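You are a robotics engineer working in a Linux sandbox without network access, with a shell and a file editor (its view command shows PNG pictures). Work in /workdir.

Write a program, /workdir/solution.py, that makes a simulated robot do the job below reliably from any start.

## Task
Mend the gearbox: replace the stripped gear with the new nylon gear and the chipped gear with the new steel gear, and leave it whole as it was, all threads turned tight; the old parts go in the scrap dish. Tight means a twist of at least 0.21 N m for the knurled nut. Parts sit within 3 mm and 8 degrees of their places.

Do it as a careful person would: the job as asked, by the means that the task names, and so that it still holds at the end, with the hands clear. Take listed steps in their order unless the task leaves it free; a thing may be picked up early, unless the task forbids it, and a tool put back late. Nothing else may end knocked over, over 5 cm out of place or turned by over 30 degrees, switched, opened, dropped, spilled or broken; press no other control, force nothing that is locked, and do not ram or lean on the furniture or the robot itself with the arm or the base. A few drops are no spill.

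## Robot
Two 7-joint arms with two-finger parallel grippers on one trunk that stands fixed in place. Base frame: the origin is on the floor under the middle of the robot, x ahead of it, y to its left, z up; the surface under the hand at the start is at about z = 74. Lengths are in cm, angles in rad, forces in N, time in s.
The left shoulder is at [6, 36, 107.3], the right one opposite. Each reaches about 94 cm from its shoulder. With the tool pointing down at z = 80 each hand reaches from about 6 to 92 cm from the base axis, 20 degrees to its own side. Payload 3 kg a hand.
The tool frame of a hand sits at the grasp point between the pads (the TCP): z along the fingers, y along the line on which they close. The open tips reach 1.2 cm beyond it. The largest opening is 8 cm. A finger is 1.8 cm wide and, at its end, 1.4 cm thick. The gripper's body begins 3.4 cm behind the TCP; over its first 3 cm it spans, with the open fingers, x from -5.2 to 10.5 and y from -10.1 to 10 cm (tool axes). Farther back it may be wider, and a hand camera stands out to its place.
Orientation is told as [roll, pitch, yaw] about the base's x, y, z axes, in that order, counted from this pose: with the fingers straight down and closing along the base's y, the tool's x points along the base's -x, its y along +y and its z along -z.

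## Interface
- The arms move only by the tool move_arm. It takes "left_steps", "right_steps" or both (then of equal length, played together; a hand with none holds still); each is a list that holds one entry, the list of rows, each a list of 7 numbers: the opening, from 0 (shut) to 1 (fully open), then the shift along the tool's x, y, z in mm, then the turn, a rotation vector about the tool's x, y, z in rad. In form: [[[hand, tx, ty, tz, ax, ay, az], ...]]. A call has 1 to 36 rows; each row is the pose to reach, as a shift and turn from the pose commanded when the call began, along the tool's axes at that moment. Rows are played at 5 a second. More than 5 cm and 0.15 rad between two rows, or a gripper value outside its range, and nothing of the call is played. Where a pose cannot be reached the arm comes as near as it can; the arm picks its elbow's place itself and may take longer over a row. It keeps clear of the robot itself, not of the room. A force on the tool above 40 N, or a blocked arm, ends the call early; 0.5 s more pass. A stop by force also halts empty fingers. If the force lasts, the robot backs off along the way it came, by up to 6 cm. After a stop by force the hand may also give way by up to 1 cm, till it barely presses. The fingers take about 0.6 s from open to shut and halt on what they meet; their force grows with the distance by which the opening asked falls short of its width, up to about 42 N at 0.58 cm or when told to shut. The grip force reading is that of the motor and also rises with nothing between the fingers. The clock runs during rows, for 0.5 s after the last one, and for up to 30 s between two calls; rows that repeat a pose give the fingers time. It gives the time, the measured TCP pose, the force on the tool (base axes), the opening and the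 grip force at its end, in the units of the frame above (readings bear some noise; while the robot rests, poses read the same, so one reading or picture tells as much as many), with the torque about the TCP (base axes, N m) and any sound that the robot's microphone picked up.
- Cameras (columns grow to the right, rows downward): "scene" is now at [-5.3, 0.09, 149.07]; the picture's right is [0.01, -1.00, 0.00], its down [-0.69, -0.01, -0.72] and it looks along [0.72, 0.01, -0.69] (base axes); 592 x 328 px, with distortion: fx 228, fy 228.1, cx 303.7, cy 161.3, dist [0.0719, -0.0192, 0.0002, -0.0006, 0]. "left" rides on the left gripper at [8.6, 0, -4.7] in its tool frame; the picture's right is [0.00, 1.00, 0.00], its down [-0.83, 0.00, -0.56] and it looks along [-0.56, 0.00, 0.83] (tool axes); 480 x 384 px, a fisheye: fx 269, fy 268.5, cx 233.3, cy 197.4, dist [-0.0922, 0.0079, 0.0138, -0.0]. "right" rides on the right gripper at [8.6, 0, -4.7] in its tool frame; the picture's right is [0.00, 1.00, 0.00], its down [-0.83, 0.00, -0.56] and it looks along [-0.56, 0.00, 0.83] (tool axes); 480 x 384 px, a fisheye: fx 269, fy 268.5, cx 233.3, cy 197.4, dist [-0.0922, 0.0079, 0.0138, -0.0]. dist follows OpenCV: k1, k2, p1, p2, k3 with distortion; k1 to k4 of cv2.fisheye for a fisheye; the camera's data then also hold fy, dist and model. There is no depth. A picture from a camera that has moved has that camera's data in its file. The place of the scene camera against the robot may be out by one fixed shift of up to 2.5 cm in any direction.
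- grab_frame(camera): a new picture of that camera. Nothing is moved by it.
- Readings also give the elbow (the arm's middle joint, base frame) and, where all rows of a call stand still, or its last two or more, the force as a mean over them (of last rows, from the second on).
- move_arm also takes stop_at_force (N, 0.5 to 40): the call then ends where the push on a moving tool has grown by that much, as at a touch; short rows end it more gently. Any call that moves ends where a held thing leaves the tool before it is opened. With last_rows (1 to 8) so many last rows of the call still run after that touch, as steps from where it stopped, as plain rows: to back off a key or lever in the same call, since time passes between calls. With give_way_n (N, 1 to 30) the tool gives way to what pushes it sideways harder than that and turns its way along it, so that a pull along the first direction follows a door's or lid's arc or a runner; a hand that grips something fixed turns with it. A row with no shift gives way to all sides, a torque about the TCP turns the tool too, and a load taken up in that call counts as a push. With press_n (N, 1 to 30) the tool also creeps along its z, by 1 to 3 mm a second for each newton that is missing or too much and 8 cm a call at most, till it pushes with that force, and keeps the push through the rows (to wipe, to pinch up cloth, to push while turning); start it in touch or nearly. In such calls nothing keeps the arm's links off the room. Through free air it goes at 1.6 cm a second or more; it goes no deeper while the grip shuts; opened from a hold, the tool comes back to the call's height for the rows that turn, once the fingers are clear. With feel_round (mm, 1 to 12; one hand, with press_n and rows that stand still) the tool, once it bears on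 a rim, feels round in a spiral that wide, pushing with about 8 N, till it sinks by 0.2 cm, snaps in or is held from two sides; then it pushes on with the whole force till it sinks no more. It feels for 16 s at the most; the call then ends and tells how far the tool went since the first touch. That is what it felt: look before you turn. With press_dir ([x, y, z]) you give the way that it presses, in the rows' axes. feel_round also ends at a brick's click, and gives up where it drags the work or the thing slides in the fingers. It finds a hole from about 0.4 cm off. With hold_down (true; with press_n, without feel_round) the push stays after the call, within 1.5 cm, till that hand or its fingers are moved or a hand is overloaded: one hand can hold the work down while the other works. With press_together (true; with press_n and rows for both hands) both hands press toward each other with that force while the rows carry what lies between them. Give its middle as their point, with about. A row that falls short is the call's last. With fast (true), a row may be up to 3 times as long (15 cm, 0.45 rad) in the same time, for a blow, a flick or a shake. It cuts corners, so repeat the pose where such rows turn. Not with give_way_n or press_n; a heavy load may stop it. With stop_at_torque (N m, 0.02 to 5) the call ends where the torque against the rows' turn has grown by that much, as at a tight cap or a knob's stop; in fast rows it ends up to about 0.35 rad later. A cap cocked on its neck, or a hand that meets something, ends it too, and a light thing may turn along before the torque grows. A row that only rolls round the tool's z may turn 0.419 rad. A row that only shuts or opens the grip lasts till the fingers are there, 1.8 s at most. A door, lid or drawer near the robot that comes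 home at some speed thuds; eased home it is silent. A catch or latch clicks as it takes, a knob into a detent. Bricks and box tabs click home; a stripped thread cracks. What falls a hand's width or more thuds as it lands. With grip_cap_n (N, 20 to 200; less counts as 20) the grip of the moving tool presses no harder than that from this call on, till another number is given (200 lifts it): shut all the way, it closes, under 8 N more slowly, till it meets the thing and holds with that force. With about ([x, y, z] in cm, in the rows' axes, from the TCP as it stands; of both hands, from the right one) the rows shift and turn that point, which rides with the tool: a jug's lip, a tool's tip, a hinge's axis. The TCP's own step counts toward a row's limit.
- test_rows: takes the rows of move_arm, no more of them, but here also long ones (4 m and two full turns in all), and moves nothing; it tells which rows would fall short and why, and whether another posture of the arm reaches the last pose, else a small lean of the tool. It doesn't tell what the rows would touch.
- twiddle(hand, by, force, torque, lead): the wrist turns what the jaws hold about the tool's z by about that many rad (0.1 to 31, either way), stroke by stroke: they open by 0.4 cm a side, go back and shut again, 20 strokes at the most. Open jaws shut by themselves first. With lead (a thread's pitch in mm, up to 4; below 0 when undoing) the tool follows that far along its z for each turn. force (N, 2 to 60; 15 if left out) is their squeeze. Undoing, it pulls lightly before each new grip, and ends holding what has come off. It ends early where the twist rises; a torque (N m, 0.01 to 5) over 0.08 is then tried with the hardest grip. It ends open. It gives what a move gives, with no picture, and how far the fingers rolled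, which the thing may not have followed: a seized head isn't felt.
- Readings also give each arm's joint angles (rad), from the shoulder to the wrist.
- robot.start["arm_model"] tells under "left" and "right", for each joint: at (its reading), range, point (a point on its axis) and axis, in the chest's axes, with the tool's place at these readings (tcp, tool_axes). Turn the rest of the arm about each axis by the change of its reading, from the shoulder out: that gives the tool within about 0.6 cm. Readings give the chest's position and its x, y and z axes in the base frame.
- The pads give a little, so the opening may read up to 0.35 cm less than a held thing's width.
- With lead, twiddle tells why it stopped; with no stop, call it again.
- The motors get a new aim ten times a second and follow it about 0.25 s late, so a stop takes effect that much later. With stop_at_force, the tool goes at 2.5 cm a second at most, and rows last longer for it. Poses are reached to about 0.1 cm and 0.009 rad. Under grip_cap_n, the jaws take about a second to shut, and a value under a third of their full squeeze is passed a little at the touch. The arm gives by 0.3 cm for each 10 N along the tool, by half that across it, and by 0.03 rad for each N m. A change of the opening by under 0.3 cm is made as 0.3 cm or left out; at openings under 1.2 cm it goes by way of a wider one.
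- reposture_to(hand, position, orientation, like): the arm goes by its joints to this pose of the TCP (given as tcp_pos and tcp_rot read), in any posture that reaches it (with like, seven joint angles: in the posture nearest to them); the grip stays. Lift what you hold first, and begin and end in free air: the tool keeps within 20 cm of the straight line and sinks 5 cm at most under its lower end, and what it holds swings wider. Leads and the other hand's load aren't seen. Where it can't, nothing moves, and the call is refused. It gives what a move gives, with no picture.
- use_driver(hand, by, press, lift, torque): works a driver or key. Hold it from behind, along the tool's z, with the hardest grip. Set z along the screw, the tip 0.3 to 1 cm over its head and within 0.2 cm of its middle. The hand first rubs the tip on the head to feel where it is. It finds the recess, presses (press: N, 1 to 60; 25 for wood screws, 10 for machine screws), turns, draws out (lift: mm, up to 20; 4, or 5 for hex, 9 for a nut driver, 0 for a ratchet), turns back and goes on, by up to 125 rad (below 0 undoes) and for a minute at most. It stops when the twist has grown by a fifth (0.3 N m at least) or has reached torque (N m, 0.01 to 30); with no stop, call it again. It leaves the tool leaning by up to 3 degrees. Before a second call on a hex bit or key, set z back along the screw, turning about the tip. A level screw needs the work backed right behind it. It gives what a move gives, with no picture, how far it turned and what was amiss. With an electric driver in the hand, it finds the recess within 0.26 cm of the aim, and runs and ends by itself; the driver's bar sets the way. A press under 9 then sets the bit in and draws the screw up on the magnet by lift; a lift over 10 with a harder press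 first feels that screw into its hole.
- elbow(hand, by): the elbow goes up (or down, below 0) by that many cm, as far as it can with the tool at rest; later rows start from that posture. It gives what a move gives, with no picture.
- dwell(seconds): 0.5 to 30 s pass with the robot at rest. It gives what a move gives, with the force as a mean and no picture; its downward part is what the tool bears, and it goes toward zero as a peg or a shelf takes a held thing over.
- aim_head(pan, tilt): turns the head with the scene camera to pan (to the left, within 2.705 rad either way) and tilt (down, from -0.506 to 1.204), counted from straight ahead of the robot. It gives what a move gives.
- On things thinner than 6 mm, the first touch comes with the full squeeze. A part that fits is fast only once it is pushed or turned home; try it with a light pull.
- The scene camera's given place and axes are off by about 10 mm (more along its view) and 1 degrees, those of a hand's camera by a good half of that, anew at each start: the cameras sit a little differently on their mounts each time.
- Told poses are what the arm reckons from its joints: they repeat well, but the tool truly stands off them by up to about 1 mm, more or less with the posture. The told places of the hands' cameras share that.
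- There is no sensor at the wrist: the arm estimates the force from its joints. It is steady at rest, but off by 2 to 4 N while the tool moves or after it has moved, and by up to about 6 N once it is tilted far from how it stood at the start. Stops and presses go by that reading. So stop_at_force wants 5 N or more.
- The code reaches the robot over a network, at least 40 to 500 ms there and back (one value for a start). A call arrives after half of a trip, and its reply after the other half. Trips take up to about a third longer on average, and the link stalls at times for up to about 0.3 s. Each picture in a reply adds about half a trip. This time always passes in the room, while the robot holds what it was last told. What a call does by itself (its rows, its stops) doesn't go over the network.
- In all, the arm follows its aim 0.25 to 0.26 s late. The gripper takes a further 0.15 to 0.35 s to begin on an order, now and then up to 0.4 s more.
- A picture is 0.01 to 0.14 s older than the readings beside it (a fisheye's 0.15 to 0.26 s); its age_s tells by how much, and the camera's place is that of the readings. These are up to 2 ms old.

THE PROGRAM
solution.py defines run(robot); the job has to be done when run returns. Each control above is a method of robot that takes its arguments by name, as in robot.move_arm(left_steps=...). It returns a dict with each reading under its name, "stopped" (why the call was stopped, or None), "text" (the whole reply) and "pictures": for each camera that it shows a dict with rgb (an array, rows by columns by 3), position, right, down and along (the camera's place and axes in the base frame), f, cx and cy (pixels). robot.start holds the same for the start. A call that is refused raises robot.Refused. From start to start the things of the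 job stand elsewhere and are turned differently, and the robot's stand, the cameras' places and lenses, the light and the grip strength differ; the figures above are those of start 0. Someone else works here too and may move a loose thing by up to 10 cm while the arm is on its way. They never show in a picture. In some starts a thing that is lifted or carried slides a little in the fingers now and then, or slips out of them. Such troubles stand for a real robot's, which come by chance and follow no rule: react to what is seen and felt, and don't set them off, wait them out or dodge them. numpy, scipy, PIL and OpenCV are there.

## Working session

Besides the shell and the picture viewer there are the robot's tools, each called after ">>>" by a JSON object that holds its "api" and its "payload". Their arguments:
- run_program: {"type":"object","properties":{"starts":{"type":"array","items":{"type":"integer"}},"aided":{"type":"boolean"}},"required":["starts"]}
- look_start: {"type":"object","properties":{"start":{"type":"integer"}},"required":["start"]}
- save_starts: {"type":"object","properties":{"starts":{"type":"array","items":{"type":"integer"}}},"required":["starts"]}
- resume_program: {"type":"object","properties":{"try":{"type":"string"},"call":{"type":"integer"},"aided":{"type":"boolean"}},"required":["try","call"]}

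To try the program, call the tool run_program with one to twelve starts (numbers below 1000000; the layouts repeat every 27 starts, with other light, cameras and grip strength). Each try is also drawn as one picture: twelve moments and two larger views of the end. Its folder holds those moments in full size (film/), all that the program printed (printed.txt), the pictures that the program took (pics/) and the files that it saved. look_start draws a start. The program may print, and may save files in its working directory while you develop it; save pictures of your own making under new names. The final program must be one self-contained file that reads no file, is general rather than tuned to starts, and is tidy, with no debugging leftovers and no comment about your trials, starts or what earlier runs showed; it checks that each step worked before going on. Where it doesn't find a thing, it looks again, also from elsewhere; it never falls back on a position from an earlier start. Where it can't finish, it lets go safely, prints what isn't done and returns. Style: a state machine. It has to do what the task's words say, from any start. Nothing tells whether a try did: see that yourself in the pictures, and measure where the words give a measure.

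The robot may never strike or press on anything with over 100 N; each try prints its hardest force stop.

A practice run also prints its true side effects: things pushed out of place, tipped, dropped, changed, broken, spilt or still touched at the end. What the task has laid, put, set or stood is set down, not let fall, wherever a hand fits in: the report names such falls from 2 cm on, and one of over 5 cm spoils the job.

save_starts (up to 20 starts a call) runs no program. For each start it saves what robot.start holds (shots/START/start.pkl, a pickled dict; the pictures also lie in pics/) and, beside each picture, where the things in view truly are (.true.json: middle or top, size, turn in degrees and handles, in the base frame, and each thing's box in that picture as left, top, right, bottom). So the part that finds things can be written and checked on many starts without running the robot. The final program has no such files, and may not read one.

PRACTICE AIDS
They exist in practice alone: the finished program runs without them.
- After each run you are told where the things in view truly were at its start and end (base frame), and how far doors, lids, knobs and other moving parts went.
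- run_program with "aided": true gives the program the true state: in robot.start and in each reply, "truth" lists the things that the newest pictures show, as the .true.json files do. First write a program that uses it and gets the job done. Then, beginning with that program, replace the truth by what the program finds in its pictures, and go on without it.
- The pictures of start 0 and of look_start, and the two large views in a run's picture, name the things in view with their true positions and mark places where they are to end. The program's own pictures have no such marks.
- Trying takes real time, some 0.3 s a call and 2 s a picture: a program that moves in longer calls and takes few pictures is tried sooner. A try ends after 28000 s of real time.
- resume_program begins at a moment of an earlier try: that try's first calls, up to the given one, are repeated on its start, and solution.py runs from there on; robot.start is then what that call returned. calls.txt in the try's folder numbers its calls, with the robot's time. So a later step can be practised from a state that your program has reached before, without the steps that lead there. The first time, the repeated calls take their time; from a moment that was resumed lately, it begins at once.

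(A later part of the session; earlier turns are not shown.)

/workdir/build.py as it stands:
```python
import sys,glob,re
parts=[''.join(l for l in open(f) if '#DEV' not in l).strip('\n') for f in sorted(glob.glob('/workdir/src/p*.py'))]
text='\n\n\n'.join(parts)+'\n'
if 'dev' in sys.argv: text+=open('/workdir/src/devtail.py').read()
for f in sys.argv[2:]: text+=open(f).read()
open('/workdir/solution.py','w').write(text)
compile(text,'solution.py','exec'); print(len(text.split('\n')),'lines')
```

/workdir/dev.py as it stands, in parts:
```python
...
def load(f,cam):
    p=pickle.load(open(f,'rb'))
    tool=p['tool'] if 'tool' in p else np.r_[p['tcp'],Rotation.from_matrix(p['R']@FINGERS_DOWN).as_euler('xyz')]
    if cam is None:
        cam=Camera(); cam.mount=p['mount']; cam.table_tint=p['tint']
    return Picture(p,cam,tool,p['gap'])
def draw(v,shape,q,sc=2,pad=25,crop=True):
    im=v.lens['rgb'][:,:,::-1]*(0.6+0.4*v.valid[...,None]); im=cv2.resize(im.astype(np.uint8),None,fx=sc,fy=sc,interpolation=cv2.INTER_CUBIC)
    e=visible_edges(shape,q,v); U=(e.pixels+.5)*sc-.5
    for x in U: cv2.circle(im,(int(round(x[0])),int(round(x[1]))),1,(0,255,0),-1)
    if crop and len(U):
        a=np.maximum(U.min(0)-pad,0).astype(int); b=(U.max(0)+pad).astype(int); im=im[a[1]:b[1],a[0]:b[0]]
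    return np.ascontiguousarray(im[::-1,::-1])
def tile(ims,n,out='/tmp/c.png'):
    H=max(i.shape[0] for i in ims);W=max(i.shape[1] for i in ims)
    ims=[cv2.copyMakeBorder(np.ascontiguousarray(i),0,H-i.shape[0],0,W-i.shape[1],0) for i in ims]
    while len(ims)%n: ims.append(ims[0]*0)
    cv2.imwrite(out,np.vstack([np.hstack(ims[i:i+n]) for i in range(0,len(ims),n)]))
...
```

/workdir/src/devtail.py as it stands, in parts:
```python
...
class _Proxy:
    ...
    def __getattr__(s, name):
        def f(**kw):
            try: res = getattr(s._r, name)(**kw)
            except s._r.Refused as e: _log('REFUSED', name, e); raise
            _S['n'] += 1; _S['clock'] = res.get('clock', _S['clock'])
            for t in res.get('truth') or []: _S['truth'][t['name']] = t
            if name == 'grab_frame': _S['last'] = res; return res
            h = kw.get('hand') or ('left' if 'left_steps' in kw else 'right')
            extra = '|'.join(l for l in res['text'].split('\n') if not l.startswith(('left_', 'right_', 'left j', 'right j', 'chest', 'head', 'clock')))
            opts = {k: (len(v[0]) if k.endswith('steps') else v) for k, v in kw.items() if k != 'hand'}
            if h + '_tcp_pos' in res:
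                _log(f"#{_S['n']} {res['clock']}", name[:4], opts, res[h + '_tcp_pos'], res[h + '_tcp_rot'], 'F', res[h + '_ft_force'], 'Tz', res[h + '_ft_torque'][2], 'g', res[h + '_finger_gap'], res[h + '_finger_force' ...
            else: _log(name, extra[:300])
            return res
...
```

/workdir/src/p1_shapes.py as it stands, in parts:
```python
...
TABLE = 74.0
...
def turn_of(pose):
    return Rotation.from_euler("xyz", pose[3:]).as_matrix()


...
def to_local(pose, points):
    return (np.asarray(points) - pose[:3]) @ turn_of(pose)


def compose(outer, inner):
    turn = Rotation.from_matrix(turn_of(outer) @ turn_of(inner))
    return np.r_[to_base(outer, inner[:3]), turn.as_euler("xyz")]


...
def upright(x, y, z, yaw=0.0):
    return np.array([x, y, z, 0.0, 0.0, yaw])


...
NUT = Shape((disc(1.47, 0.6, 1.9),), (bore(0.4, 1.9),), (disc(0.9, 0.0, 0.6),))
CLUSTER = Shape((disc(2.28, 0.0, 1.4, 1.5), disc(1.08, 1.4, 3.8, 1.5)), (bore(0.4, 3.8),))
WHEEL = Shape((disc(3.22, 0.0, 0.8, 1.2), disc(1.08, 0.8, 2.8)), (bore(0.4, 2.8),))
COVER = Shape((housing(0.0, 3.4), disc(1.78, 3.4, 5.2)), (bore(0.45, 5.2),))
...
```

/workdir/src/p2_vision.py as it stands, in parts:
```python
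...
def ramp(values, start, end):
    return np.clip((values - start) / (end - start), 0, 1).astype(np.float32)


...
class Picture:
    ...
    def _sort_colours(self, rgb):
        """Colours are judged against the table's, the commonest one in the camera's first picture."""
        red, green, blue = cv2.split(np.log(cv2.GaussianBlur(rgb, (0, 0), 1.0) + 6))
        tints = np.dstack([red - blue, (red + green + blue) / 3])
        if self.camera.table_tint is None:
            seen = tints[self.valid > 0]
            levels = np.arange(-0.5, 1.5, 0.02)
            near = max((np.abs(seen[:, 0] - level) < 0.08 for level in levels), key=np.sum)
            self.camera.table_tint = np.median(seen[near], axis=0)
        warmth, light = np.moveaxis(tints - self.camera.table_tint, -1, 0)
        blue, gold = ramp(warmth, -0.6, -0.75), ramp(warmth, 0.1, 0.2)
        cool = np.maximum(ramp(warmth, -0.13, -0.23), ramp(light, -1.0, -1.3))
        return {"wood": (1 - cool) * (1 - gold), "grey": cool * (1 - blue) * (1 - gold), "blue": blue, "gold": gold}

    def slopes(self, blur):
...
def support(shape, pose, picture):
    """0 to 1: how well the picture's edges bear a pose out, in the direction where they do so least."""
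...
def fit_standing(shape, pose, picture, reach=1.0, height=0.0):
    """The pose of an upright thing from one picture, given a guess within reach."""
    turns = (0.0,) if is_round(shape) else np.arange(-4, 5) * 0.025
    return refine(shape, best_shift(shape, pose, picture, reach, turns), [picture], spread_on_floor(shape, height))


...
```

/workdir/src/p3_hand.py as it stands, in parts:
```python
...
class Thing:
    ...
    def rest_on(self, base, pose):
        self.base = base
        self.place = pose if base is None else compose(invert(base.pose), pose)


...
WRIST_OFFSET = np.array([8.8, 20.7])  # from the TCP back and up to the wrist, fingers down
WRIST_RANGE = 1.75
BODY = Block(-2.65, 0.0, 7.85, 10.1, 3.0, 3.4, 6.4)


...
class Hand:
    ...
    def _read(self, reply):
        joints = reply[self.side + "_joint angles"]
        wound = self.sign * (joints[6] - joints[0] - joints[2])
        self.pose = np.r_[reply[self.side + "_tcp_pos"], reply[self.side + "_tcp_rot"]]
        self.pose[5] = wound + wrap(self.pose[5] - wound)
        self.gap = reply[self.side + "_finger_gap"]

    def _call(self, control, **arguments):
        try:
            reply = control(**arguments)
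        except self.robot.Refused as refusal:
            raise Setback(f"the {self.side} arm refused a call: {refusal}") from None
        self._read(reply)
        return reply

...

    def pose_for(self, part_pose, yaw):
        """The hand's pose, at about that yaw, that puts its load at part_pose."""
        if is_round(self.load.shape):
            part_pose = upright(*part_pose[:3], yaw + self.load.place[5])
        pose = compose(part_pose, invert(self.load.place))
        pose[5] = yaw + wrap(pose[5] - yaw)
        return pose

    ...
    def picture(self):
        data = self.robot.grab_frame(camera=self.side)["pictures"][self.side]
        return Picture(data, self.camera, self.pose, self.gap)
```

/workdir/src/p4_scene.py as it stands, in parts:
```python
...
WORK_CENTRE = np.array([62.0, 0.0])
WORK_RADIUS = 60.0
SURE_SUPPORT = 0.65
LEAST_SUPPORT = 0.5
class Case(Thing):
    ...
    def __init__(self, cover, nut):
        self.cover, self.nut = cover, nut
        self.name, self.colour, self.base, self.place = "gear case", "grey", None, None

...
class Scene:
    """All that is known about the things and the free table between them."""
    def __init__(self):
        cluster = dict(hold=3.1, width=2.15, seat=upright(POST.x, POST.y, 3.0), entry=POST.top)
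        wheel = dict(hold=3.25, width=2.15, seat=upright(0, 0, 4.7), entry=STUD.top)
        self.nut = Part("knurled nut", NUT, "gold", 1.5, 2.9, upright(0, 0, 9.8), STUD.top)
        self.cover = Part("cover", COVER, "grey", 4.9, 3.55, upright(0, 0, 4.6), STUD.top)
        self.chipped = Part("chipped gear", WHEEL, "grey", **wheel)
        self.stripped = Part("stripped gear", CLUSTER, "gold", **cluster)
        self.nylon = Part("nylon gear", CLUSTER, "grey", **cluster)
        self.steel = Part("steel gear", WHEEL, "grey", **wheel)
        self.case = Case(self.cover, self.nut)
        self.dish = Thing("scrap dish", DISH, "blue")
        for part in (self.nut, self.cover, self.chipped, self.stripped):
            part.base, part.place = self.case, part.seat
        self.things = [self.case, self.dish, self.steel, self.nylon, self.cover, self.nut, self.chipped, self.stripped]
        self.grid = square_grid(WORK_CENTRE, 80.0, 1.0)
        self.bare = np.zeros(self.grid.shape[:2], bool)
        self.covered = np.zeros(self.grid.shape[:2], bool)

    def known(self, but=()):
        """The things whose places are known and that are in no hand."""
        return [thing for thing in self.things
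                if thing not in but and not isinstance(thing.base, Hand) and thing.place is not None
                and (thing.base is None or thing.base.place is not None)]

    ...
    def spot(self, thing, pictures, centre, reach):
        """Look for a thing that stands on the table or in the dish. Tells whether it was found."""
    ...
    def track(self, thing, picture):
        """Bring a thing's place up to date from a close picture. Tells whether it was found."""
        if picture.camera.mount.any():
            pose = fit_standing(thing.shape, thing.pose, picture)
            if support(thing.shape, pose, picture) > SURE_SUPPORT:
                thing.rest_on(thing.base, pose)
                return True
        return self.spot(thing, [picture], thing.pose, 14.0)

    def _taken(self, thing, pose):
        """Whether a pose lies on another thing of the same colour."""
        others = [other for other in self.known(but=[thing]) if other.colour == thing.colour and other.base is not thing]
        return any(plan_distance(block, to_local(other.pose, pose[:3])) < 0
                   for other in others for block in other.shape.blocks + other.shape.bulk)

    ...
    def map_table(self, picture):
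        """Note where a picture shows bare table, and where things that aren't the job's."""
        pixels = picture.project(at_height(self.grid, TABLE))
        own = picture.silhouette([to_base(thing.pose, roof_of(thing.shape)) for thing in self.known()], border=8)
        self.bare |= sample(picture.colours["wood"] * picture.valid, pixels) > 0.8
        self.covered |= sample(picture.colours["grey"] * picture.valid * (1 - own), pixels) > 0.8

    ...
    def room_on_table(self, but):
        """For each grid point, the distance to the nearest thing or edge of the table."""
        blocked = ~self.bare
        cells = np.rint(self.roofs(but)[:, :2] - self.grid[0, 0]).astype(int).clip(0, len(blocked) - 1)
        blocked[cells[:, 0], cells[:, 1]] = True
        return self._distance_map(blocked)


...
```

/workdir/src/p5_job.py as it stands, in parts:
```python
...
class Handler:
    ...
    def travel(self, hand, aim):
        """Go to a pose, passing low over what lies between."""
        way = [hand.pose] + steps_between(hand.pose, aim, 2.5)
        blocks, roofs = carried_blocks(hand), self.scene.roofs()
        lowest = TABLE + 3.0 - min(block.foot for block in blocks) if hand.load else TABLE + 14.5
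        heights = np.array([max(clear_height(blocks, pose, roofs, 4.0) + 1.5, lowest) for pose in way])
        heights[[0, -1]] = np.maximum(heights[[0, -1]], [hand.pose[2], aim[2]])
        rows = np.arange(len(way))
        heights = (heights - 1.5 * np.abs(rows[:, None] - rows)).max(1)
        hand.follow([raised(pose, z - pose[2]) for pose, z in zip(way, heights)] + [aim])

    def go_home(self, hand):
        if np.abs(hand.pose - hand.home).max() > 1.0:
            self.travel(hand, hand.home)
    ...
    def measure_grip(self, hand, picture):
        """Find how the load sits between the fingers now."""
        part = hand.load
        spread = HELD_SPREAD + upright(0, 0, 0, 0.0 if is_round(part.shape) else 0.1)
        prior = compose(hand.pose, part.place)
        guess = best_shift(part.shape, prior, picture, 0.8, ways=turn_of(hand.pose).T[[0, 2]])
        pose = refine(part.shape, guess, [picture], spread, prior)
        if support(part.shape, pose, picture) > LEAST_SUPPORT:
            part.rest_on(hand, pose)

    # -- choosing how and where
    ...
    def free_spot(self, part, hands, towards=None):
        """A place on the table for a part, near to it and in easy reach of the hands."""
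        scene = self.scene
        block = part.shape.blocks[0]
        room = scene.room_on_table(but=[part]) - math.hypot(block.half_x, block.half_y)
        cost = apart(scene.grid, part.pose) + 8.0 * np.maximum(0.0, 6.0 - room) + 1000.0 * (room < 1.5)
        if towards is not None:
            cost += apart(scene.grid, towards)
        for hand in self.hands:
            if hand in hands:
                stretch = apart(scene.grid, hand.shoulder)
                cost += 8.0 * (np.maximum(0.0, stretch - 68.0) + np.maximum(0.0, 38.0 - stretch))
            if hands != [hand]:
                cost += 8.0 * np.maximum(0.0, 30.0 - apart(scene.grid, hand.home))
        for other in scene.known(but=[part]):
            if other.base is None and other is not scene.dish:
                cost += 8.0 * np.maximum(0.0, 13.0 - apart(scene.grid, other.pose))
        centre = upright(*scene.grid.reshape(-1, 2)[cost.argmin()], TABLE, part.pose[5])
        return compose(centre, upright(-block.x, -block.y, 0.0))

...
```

```bash
cd /workdir && sed -n 1,125p runs/018_start7/log.txt | grep "#" | cut -c1-170; python3 - <<'EOF'
from dev import *
for i in range(1,22):
    p=load(f'runs/018_start7/v{i:03d}.pkl',None); print(i,to_local(p.tool,p.lens['position']),p.lens.get('age_s'),Rotation.from_matrix(turn_of(p.tool).T@p.told_axes).as_rotvec())
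EOF
grep -n SETBACK -B3 runs/018_start7/log.txt | tail -40 | cut -c1-220
```

```text
     #1 3.2 move {'right_steps': 13} [35.02, -31.0, 103.9] [0.002, -0.002, 0.0] F [0.3, 3.8, -0.6] Tz 0.08 g 7.99 0.0 
     #2 5.0 move {'left_steps': 6} [54.02, 22.03, 114.0] [0.0, 0.002, -0.002] F [-0.5, 0.7, -0.1] Tz -0.11 g 7.99 0.0 
     #3 picture v001 left
     #4 8.0 move {'left_steps': 11} [34.99, 30.98, 103.93] [0.0, 0.0, -0.002] F [0.3, -0.2, 0.2] Tz -0.11 g 7.99 0.1 
     #5 10.8 move {'right_steps': 11} [54.05, -21.91, 113.98] [0.0, 0.0, 0.0] F [-0.6, 1.9, 0.2] Tz 0.02 g 7.99 0.0 
     #6 picture v002 right
       #7 20.7 move {'right_steps': 13} [50.88, -7.12, 95.66] [0.002, 0.002, 0.576] F [1.2, 2.3, 1.3] Tz 0.12 g 7.99 0.2 
       #8 picture v003 right
         #9 23.2 move {'right_steps': 4} [51.12, -7.26, 98.8] [0.002, 0.002, 0.567] F [-1.2, 3.2, 0.9] Tz -0.05 g 7.99 0.1 
         #10 picture v004 right
         #11 25.7 move {'right_steps': 9} [51.19, -7.35, 94.68] [-0.004, 0.003, 1.463] F [-0.6, 2.2, -1.5] Tz -0.06 g 7.99 0.0 
         #12 picture v005 right
         #13 29.7 move {'right_steps': 16} [51.18, -7.3, 94.68] [-0.001, 0.0, -0.333] F [-1.4, 3.3, -0.6] Tz 0.0 g 7.99 0.0 
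         #14 picture v006 right
         #15 32.3 move {'right_steps': 9} [51.14, -7.26, 90.17] [-0.002, -0.002, 0.564] F [-1.7, 3.0, -0.9] Tz 0.22 g 7.99 0.1 
         #16 picture v007 right
       #17 35.0 move {'right_steps': 5} [51.23, -6.85, 95.71] [0.003, 0.004, 0.572] F [-2.1, 1.5, 0.3] Tz 0.0 g 7.99 0.0 
       #18 picture v008 right
     #19 36.9 move {'right_steps': 5} [51.24, -6.87, 89.29] [-0.002, -0.002, 0.573] F [-1.9, 2.9, 0.1] Tz 0.2 g 4.2 0.1 
     #20 38.1 move {'right_steps': 3} [51.22, -6.9, 87.74] [-0.002, -0.002, 0.573] F [-1.9, 1.0, 0.1] Tz 0.09 g 4.2 0.0 
     #21 40.5 move {'right_steps': 9, 'stop_at_force': 8} [51.16, -6.88, 85.3] [-0.002, -0.002, 0.573] F [-0.8, 2.7, 0.9] Tz 0.18 g 4.2 0.0 
   #22 108.1 twid {'by': -20, 'force': 30, 'lead': -1.25} [51.18, -6.97, 85.55] [0.002, -0.002, -1.694] F [-0.3, 0.6, 0.6] Tz 0.06 g 4.56 0.0 fingers rolled: -16.581|stro
   #23 109.1 move {'right_steps': 2} [51.18, -6.87, 85.54] [0.002, -0.002, -1.693] F [-1.1, 0.5, 0.3] Tz 0.12 g 4.56 0.0 
   #24 183.8 twid {'by': -20, 'force': 30, 'lead': -1.25} [51.18, -6.96, 85.87] [0.002, -0.012, -1.683] F [-0.3, 2.7, -0.1] Tz 0.02 g 4.47 0.0 fingers rolled: -15.708|str
   #25 184.8 move {'right_steps': 2} [51.17, -6.87, 85.88] [0.002, -0.004, -1.682] F [0.1, 1.9, -0.5] Tz 0.13 g 4.47 0.0 
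   #26 216.2 twid {'by': -20, 'force': 30, 'lead': -1.25} [51.17, -6.87, 86.42] [0.005, -0.005, -1.679] F [0.0, 1.1, -1.3] Tz 0.07 g 2.87 28.5 fingers rolled: -6.283|stro
     #27 picture v009 right
     #28 218.0 move {'right_steps': 5, 'stop_at_force': 25} [51.15, -6.87, 87.93] [0.005, -0.005, -1.679] F [-1.6, 3.1, -1.9] Tz -0.07 g 2.87 37.4 
     #29 223.7 move {'right_steps': 24} [64.04, -12.92, 78.4] [-0.002, 0.033, 2.042] F [0.1, 3.9, -0.8] Tz 0.18 g 2.87 36.9 
     #30 picture v010 right
     #31 225.1 move {'right_steps': 3} [63.94, -12.73, 76.09] [0.005, -0.013, 2.031] F [-0.5, 2.6, -1.1] Tz 0.23 g 2.87 37.2 
     #32 226.6 move {'right_steps': 5, 'stop_at_force': 6} [63.84, -12.79, 75.42] [0.002, -0.019, 2.032] F [0.3, 2.3, 0.3] Tz 0.24 g 2.87 37.0 stopped in row 4 (right han
     #33 228.2 move {'right_steps': 4} [63.84, -12.79, 75.42] [0.002, -0.019, 2.032] F [0.5, 2.3, 0.2] Tz 0.25 g 4.17 0.0 
         #34 233.6 move {'right_steps': 24} [52.39, -7.44, 92.15] [0.002, 0.0, -0.316] F [-0.2, 2.3, -1.5] Tz -0.03 g 7.97 0.0 
         #35 234.8 move {'right_steps': 3} [51.26, -6.84, 94.99] [-0.002, -0.007, -0.564] F [-1.4, 1.8, -0.4] Tz -0.01 g 7.97 0.2 
         #36 picture v011 right
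       #37 236.8 move {'right_steps': 5} [51.1, -6.9, 87.59] [-0.003, 0.0, -0.562] F [0.8, 0.6, 0.8] Tz 0.17 g 4.87 0.1 
       #38 238.0 move {'right_steps': 3} [51.25, -6.89, 85.8] [0.003, 0.005, -0.562] F [-1.6, 1.9, 0.3] Tz 0.15 g 4.87 0.1 
       #39 240.2 move {'right_steps': 8, 'stop_at_force': 8} [51.27, -6.83, 83.44] [-0.004, -0.001, -0.562] F [0.0, 1.7, -0.7] Tz 0.2 g 4.87 0.0 
     #40 242.0 move {'right_steps': 4} [51.26, -6.88, 83.43] [-0.004, -0.001, -0.562] F [-2.2, -0.1, -1.0] Tz 0.22 g 3.58 36.5 
       #41 picture v012 right
       #42 247.6 move {'right_steps': 24, 'stop_at_force': 25} [51.21, -6.93, 90.41] [-0.007, 0.002, -0.562] F [-0.1, 1.7, -5.4] Tz -0.11 g 3.58 36.9 
     #43 252.3 move {'right_steps': 20} [46.85, -48.44, 81.6] [-0.002, -0.003, -0.562] F [-1.4, 3.1, -3.3] Tz 0.02 g 3.58 37.2 
     #44 picture v013 right
     #45 253.7 move {'right_steps': 3} [46.68, -48.37, 79.6] [-0.009, -0.016, -0.551] F [-0.9, 2.4, -2.9] Tz 0.03 g 3.58 37.0 
     #46 254.7 move {'right_steps': 2} [46.68, -48.39, 79.6] [-0.002, -0.011, -0.56] F [-1.7, 2.3, -2.5] Tz 0.06 g 3.58 36.9 
     #47 256.4 move {'right_steps': 5, 'stop_at_force': 6} [46.63, -48.43, 78.81] [-0.002, -0.014, -0.558] F [-1.2, 0.1, -2.9] Tz 0.05 g 3.58 36.7 stopped in row 5 (right
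     #48 258.0 move {'right_steps': 4} [46.65, -48.4, 78.81] [-0.012, -0.009, -0.559] F [-1.2, 0.1, -0.2] Tz -0.01 g 4.89 0.0 
         #49 263.3 move {'right_steps': 23} [51.0, -6.83, 95.13] [-0.002, -0.003, 0.578] F [0.0, 1.4, 0.9] Tz 0.11 g 7.98 0.0 
         #50 picture v014 right
       #51 265.6 move {'right_steps': 7} [51.23, -6.97, 86.01] [0.002, 0.004, 0.569] F [0.8, 3.1, 0.3] Tz 0.13 g 3.46 0.1 
       #52 266.8 move {'right_steps': 3} [51.12, -6.94, 83.44] [0.002, 0.004, 0.569] F [-0.8, 2.0, -0.4] Tz 0.1 g 3.46 0.0 
       #53 267.8 move {'right_steps': 2} [51.12, -6.95, 83.54] [-0.004, -0.003, 0.577] F [0.4, 2.3, -1.4] Tz 0.02 g 3.46 0.0 
       #54 269.6 move {'right_steps': 6, 'stop_at_force': 8} [51.13, -6.86, 81.95] [0.004, -0.007, 0.569] F [0.1, 3.0, 1.8] Tz 0.2 g 3.46 0.1 
     #55 271.5 move {'right_steps': 4} [51.12, -6.88, 81.94] [0.004, -0.007, 0.569] F [0.0, 1.9, 1.8] Tz 0.18 g 2.16 37.1 
       #56 picture v015 right
       #57 276.9 move {'right_steps': 23, 'stop_at_force': 25} [51.12, -6.86, 88.8] [0.004, -0.007, 0.569] F [-0.6, 1.6, -4.5] Tz 0.01 g 2.16 36.8 
     #58 279.9 move {'right_steps': 12} [62.83, -28.59, 90.27] [-0.007, 0.002, 0.131] F [-1.0, 1.0, -3.2] Tz 0.05 g 2.16 37.1 
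     #59 picture v016 right
     #60 282.5 move {'right_steps': 7} [59.71, -28.01, 80.57] [0.004, 0.0, 0.148] F [-1.7, 2.0, -2.1] Tz 0.27 g 2.16 37.1 
     #61 picture v017 right
     #62 284.0 move {'right_steps': 3} [60.02, -27.97, 78.24] [0.021, -0.019, 0.148] F [-0.4, 1.6, -0.1] Tz 0.14 g 2.16 37.0 
     #63 285.6 move {'right_steps': 5, 'stop_at_force': 6} [60.04, -27.98, 77.63] [0.016, -0.019, 0.149] F [-0.4, 1.1, -1.1] Tz 0.13 g 2.16 36.7 stopped in row 5 (right h
     #64 287.2 move {'right_steps': 4} [60.04, -27.99, 77.63] [0.016, -0.019, 0.149] F [-0.3, 1.1, 1.5] Tz 0.13 g 3.44 0.1 
         #65 291.3 move {'right_steps': 17} [51.01, -7.02, 95.16] [0.004, -0.009, 0.606] F [-0.5, 2.9, -1.1] Tz 0.0 g 7.99 0.1 
         #66 picture v018 right
1 [-8.569  0.013  4.713] 0.205 [1.879 1.884 0.58 ]
2 [-8.62 -0.02  4.74] 0.209 [1.88  1.883 0.579]
3 [-8.572  0.026  4.763] 0.217 [1.88  1.883 0.579]
4 [-8.568  0.03   4.773] 0.223 [1.881 1.883 0.579]
5 [-8.545 -0.007  4.764] 0.213 [1.881 1.882 0.581]
6 [-8.602  0.025  4.76 ] 0.218 [1.879 1.884 0.579]
7 [-8.578  0.015  4.757] 0.241 [1.88  1.884 0.58 ]
8 [-8.596  0.03   4.756] 0.234 [1.879 1.883 0.58 ]
9 [-8.592 -0.017  4.743] 0.231 [1.879 1.883 0.58 ]
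10 [-8.56  -0.018  4.75 ] 0.236 [1.88  1.881 0.581]
11 [-8.586  0.017  4.76 ] 0.228 [1.88  1.885 0.579]
12 [-8.601 -0.014  4.769] 0.218 [1.882 1.884 0.579]
13 [-8.615  0.051  4.756] 0.231 [1.878 1.883 0.579]
14 [-8.565 -0.001  4.746] 0.209 [1.882 1.882 0.579]
15 [-8.58   0.008  4.75 ] 0.22 [1.88  1.882 0.578]
16 [-8.577  0.016  4.773] 0.232 [1.881 1.884 0.58 ]
17 [-8.578 -0.007  4.73 ] 0.232 [1.879 1.884 0.579]
18 [-8.576  0.03   4.767] 0.238 [1.882 1.882 0.578]
19 [-8.577  0.006  4.777] 0.238 [1.882 1.882 0.58 ]
20 [-8.558  0.047  4.747] 0.215 [1.88  1.885 0.577]
21 [-8.559 -0.004  4.738] 0.231 [1.881 1.883 0.579]
248-         #143 picture v047 right
249-         = spot True gear case on None [50.96 -7.25 74.    0.    0.   -2.16] ERR [-0.2  -0.35  0.  ] tilt 0.00 yaw 0.006 sup [0.9, 0.62] 
250-       #144 461.5 move {'right_steps': 11} [35.08, -31.1, 103.94] [0.0, -0.003, 0.0] F [-1.7, 2.7, 0.8] Tz 0.04 g 3.43 0.0 
251:     SETBACK can't get a steady look at the gear case
--
320-         #187 560.0 move {'left_steps': 14} [53.96, 22.0, 114.08] [0.0, 0.001, 0.0] F [1.6, -1.0, 0.6] Tz 0.0 g 7.99 0.0 
321-         #188 picture v066 left
322-         #189 562.9 move {'left_steps': 11} [44.01, 26.65, 106.1] [0.005, 0.0, -0.004] F [2.6, -0.6, 0.0] Tz -0.01 g 7.99 0.0 the left forearm leant on something, up to 36 N|stops so far: 1|stopped in row 7 (left han
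323:         SETBACK the left hand didn't get to its aim: stopped in row 7 (left hand): the arm was blocked (forearm on something outside); the commanded pose is now the measured one
--
341-         #198 581.3 move {'left_steps': 14} [53.91, 22.13, 113.83] [-0.005, -0.002, 0.002] F [-0.2, 0.7, -0.8] Tz 0.07 g 7.99 0.1 stops so far: 1
342-         #199 picture v071 left
343-         #200 583.9 move {'left_steps': 11} [40.46, 28.33, 103.12] [0.002, -0.002, -0.004] F [1.1, 2.0, 0.5] Tz 0.06 g 7.99 0.0 the left forearm leant on something, up to 33 N|stops so far: 2|stopped in row 9 (left h
344:         SETBACK the left hand didn't get to its aim: stopped in row 9 (left hand): the arm was blocked (forearm on something outside); the commanded pose is now the measured one
--
362-         #209 602.5 move {'left_steps': 14} [53.96, 21.97, 114.06] [0.002, 0.003, -0.004] F [0.7, 1.6, 0.5] Tz 0.03 g 7.99 0.1 stops so far: 2
363-         #210 picture v076 left
364-         #211 606.0 move {'left_steps': 11} [39.13, 28.87, 102.23] [0.007, 0.0, 0.002] F [1.3, -0.2, -0.5] Tz 0.07 g 7.99 0.1 the left forearm leant on something, up to 32 N|hardest press of base, trunk or arm so far
365:         SETBACK the left hand didn't get to its aim: stopped in row 10 (left hand): the arm was blocked; the commanded pose is now the measured one
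--
383-         #220 624.8 move {'left_steps': 14} [53.89, 21.96, 114.15] [0.0, -0.005, 0.004] F [-0.3, -0.6, -0.6] Tz -0.01 g 7.99 0.0 hardest press of base, trunk or arm so far: 31 N|stops so far: 3
384-         #221 picture v081 left
385-         #222 627.4 move {'left_steps': 11} [39.26, 28.88, 102.49] [0.005, 0.001, 0.0] F [1.1, 1.1, 1.1] Tz 0.07 g 7.99 0.2 the left forearm leant on something, up to 23 N|hardest press of base, trunk or arm so far: 
386:         SETBACK the left hand didn't get to its aim: stopped in row 10 (left hand): the arm was blocked; the commanded pose is now the measured one
--
404-         #231 646.0 move {'left_steps': 14} [54.06, 22.05, 114.04] [0.005, 0.002, 0.004] F [1.8, 1.1, -0.2] Tz 0.02 g 7.99 0.0 hardest press of base, trunk or arm so far: 31 N|stops so far: 4
405-         #232 picture v086 left
406-         #233 650.0 move {'left_steps': 11} [37.84, 29.61, 101.9] [0.007, -0.001, -0.005] F [0.9, 1.1, -0.7] Tz 0.03 g 7.99 0.0 the left forearm leant on something, up to 63 N|hardest press of base, trunk or arm so f
407:         SETBACK the left hand didn't get to its aim: stopped in row 10 (left hand): the arm was blocked; the commanded pose is now the measured one
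408- #234 652.5 move {'left_steps': 3} [36.85, 29.91, 102.26] [0.009, -0.001, -0.005] F [0.9, 0.7, 0.9] Tz 0.07 g 7.99 0.1 the left forearm leant on something, up to 49 N|hardest press of base, trunk or arm so far: 58 N|
409: SETBACK the left hand didn't get to its aim: stopped in row 2 (left hand): the arm was blocked (forearm on something outside); the commanded pose is now the measured one
410- #235 654.4 move {'left_steps': 3} [35.88, 30.5, 102.5] [0.009, -0.003, -0.005] F [-0.1, 1.1, 0.6] Tz 0.09 g 7.99 0.0 the left forearm leant on something, up to 36 N|hardest press of base, trunk or arm so far: 58 N|s
411: SETBACK the left hand didn't get to its aim: stopped in row 3 (left hand): the arm was blocked (forearm on something outside); the commanded pose is now the measured one
412- #236 656.2 move {'left_steps': 2} [35.22, 30.88, 103.54] [0.009, -0.003, -0.002] F [1.1, 1.0, 0.7] Tz -0.03 g 7.99 0.0 the left forearm leant on something, up to 37 N|hardest press of base, trunk or arm so far: 58 N
413: SETBACK the left hand didn't get to its aim: stopped in row 2 (left hand): the arm was blocked (forearm on something outside); the commanded pose is now the measured one
```

View /workdir/runs/018_start7/film.png

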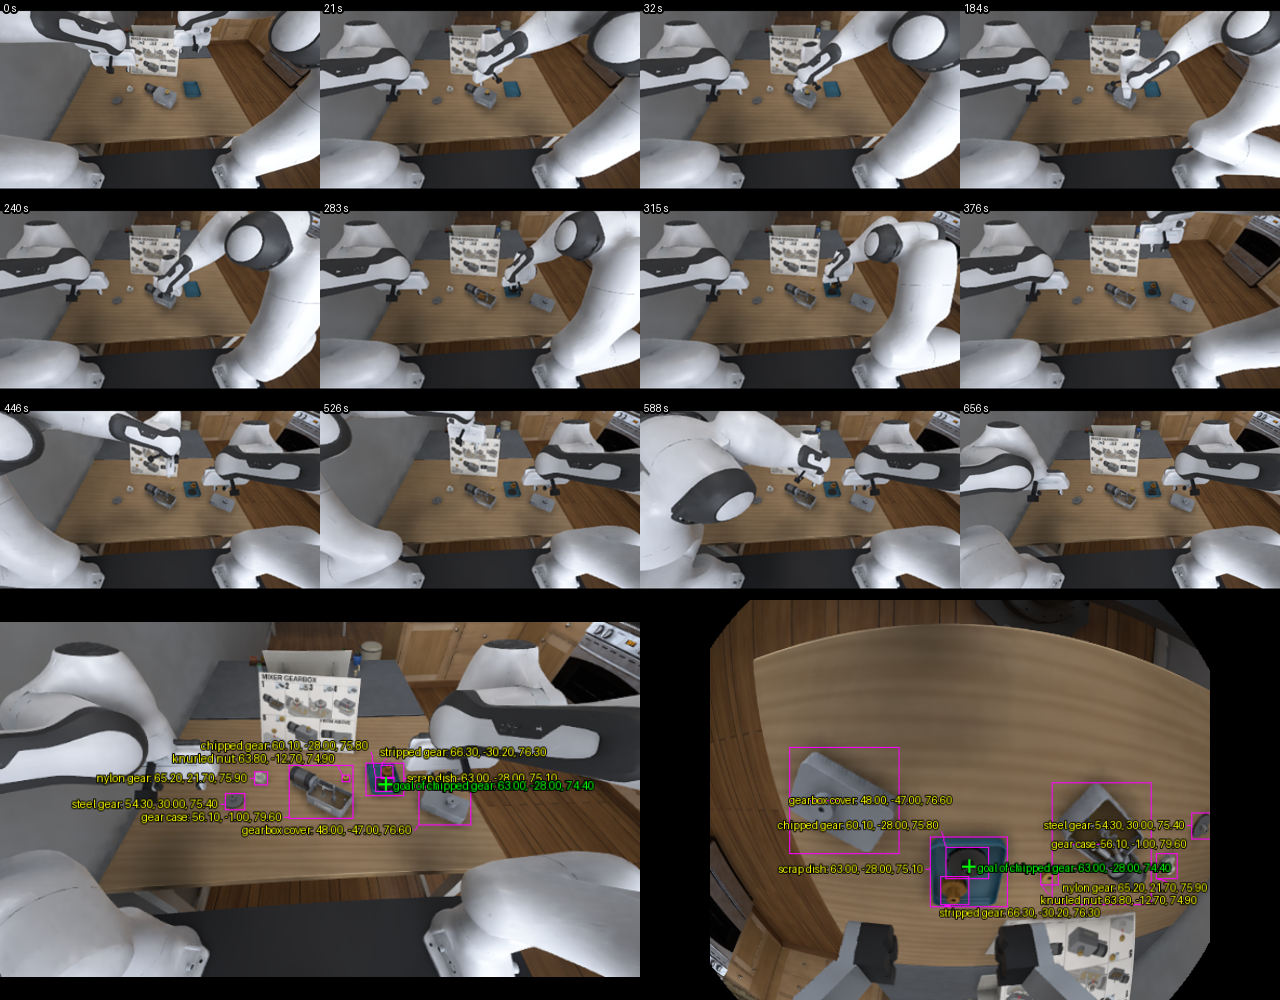

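```bash
cd /workdir && cat > t9.py <<'EOF'
from dev import *
SH={'knurled nut':NUT,'cover':COVER,'chipped gear':WHEEL,'steel gear':WHEEL,'stripped gear':CLUSTER,'nylon gear':CLUSTER}
HOLD={NUT:1.5,COVER:4.9,WHEEL:3.25,CLUSTER:3.1}
ims=[]
for f in sorted(glob.glob(sys.argv[1]+'/v*.pkl')):
    d=pickle.load(open(f,'rb'))
    if not d['load']: continue
    p=load(f,None); sh=SH[d['load'][0]]
    q=compose(p.tool,d['load'][1]); im=draw(p,sh,q,sc=2,crop=False)[:400,150:810].copy()
    cv2.putText(im,f[-8:],(5,390),0,.6,(0,255,255),1); ims.append(im)
tile(ims[:15],3)
EOF
python3 t9.py runs/018_start7
```

```text
(no output)
```

View /tmp/c.png

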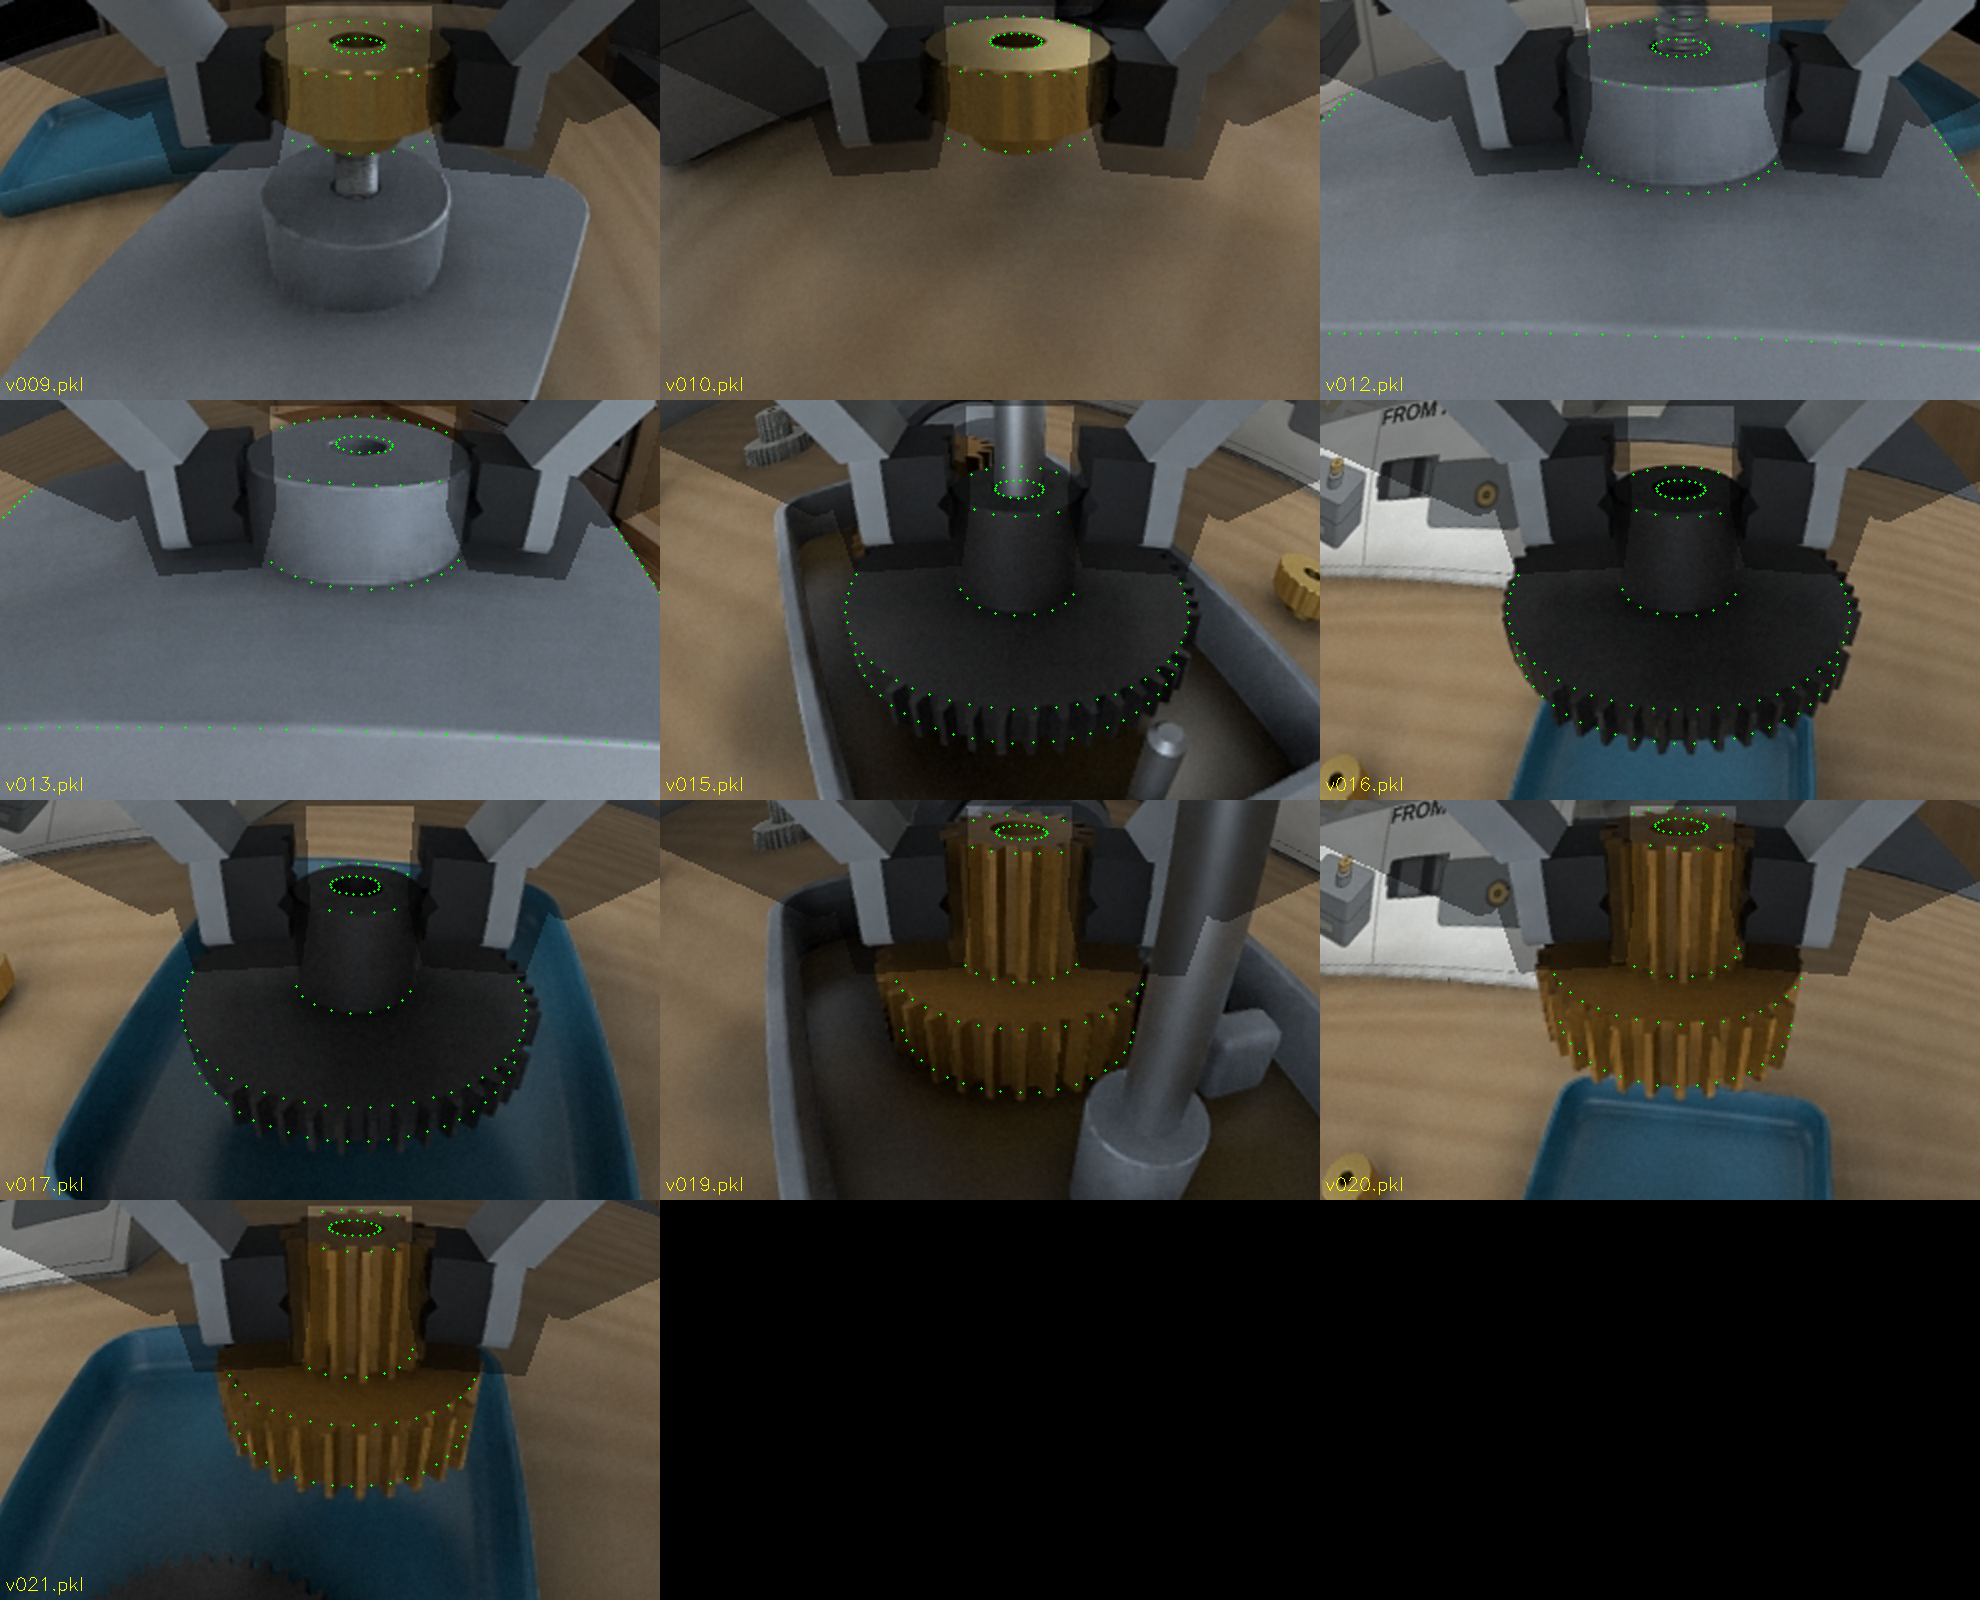

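```bash
cd /workdir && python3 - <<'EOF'
def sub(f,a,b):
    s=open(f).read(); assert s.count(a)==1,(f,a,s.count(a)); open(f,'w').write(s.replace(a,b))
sub('src/p2_vision.py','''        return {"wood": (1 - cool) * (1 - gold), "grey": cool * (1 - blue) * (1 - gold), "blue": blue, "gold": gold}
''','''        wood = (1 - cool) * (1 - gold)
        return {"wood": wood, "grey": cool * (1 - blue) * (1 - gold), "blue": blue, "gold": gold,
                "grey or greasy": (1 - wood * ramp(light, -0.7, -0.45)) * (1 - blue)}
''')
sub('src/p4_scene.py','''"gear case", "grey", None''','''"gear case", "grey or greasy", None''')
sub('src/p4_scene.py','''        others = [other for other in self.known(but=[thing]) if other.colour == thing.colour and other.base is not thing]
''','''        others = [other for other in self.known(but=[thing]) if thing.colour in other.colour]
''')
sub('src/p4_scene.py','''        if picture.camera.mount.any():
            pose = fit_standing(thing.shape, thing.pose, picture)
            if support(thing.shape, pose, picture) > SURE_SUPPORT:
                thing.rest_on(thing.base, pose)
                return True
        return self.spot''','''        slack = 0.0 if picture.camera.mount.any() else 1.0
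        pose = fit_standing(thing.shape, thing.pose, picture, 1.0 + slack, slack)
        if support(thing.shape, pose, picture) > SURE_SUPPORT:
            thing.rest_on(thing.base, upright(*pose[:2], thing.pose[2], pose[5]))
            return True
        return self.spot''')
sub('src/p3_hand.py','''        self.gap = reply[self.side + "_finger_gap"]
''','''        self.gap = reply[self.side + "_finger_gap"]
        self.elbow = np.array(reply[self.side + "_elbow"])
''')
sub('src/p3_hand.py','''    def pose_for(self''','''    def straighten_elbow(self):
        """The elbow drifts sideways as the arm works; bring it back up, away from walls."""
        bearing = self.bearing(self.pose)
        if abs(to_local(upright(*self.shoulder, bearing), self.elbow)[1]) > ELBOW_SWAY:
            self._call(self.robot.elbow, hand=self.side, by=15)

    def pose_for(self''')
sub('src/p3_hand.py','WRIST_RANGE = 1.75\n','WRIST_RANGE = 1.75\nELBOW_SWAY = 7.0\n')
sub('src/p5_job.py','''for pose, z in zip(way, heights)] + [aim])
''','''for pose, z in zip(way, heights)] + [aim])
        if aim[2] > TABLE + 15.0:
            hand.straighten_elbow()
''')
sub('src/p5_job.py','''        if support(part.shape, pose, picture) > LEAST_SUPPORT:
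            part.rest_on(hand, pose)
''','''        if support(part.shape, pose, picture) > 9:
            part.rest_on(hand, pose)
''')
sub('src/p5_job.py','8.0 * np.maximum(0.0, 6.0 - room)','8.0 * np.maximum(0.0, 9.0 - 0.6 * radius - room)')
sub('src/p5_job.py','''        room = scene.room_on_table(but=[part]) - math.hypot(block.half_x, block.half_y)
''','''        radius = math.hypot(block.half_x, block.half_y)
        room = scene.room_on_table(but=[part]) - radius
''')
sub('src/devtail.py',"""res[h + '_finger_force'], extra""","""res[h + '_finger_force'], 'E', [round(x) for x in res[h + '_elbow']], extra""")
EOF
python3 build.py dev; cat > t10.py <<'EOF'
from dev import *
from p5_job import *
ims=[]
for d in sys.argv[1:]:
    sc=Scene(); pics=[load(d+f'/v00{i}.pkl',None) for i in (1,2)]
    for t in (sc.case,sc.dish,sc.steel,sc.nylon): sc.spot(t,pics,WORK_CENTRE,WORK_RADIUS)
    for p in pics: sc.map_table(p)
    im=np.dstack([sc.covered*200,sc.bare*150,(sc.room_on_table([])>12)*255]).astype(np.uint8)
    ims+=[p.lens['rgb'][::-1,::-1,::-1] for p in pics]+[cv2.resize(im[::-1,::-1],None,fx=2.4,fy=2.4,interpolation=0)]
tile(ims,3)
EOF
python3 t10.py runs/018_start7
```

```text
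1284 lines
```

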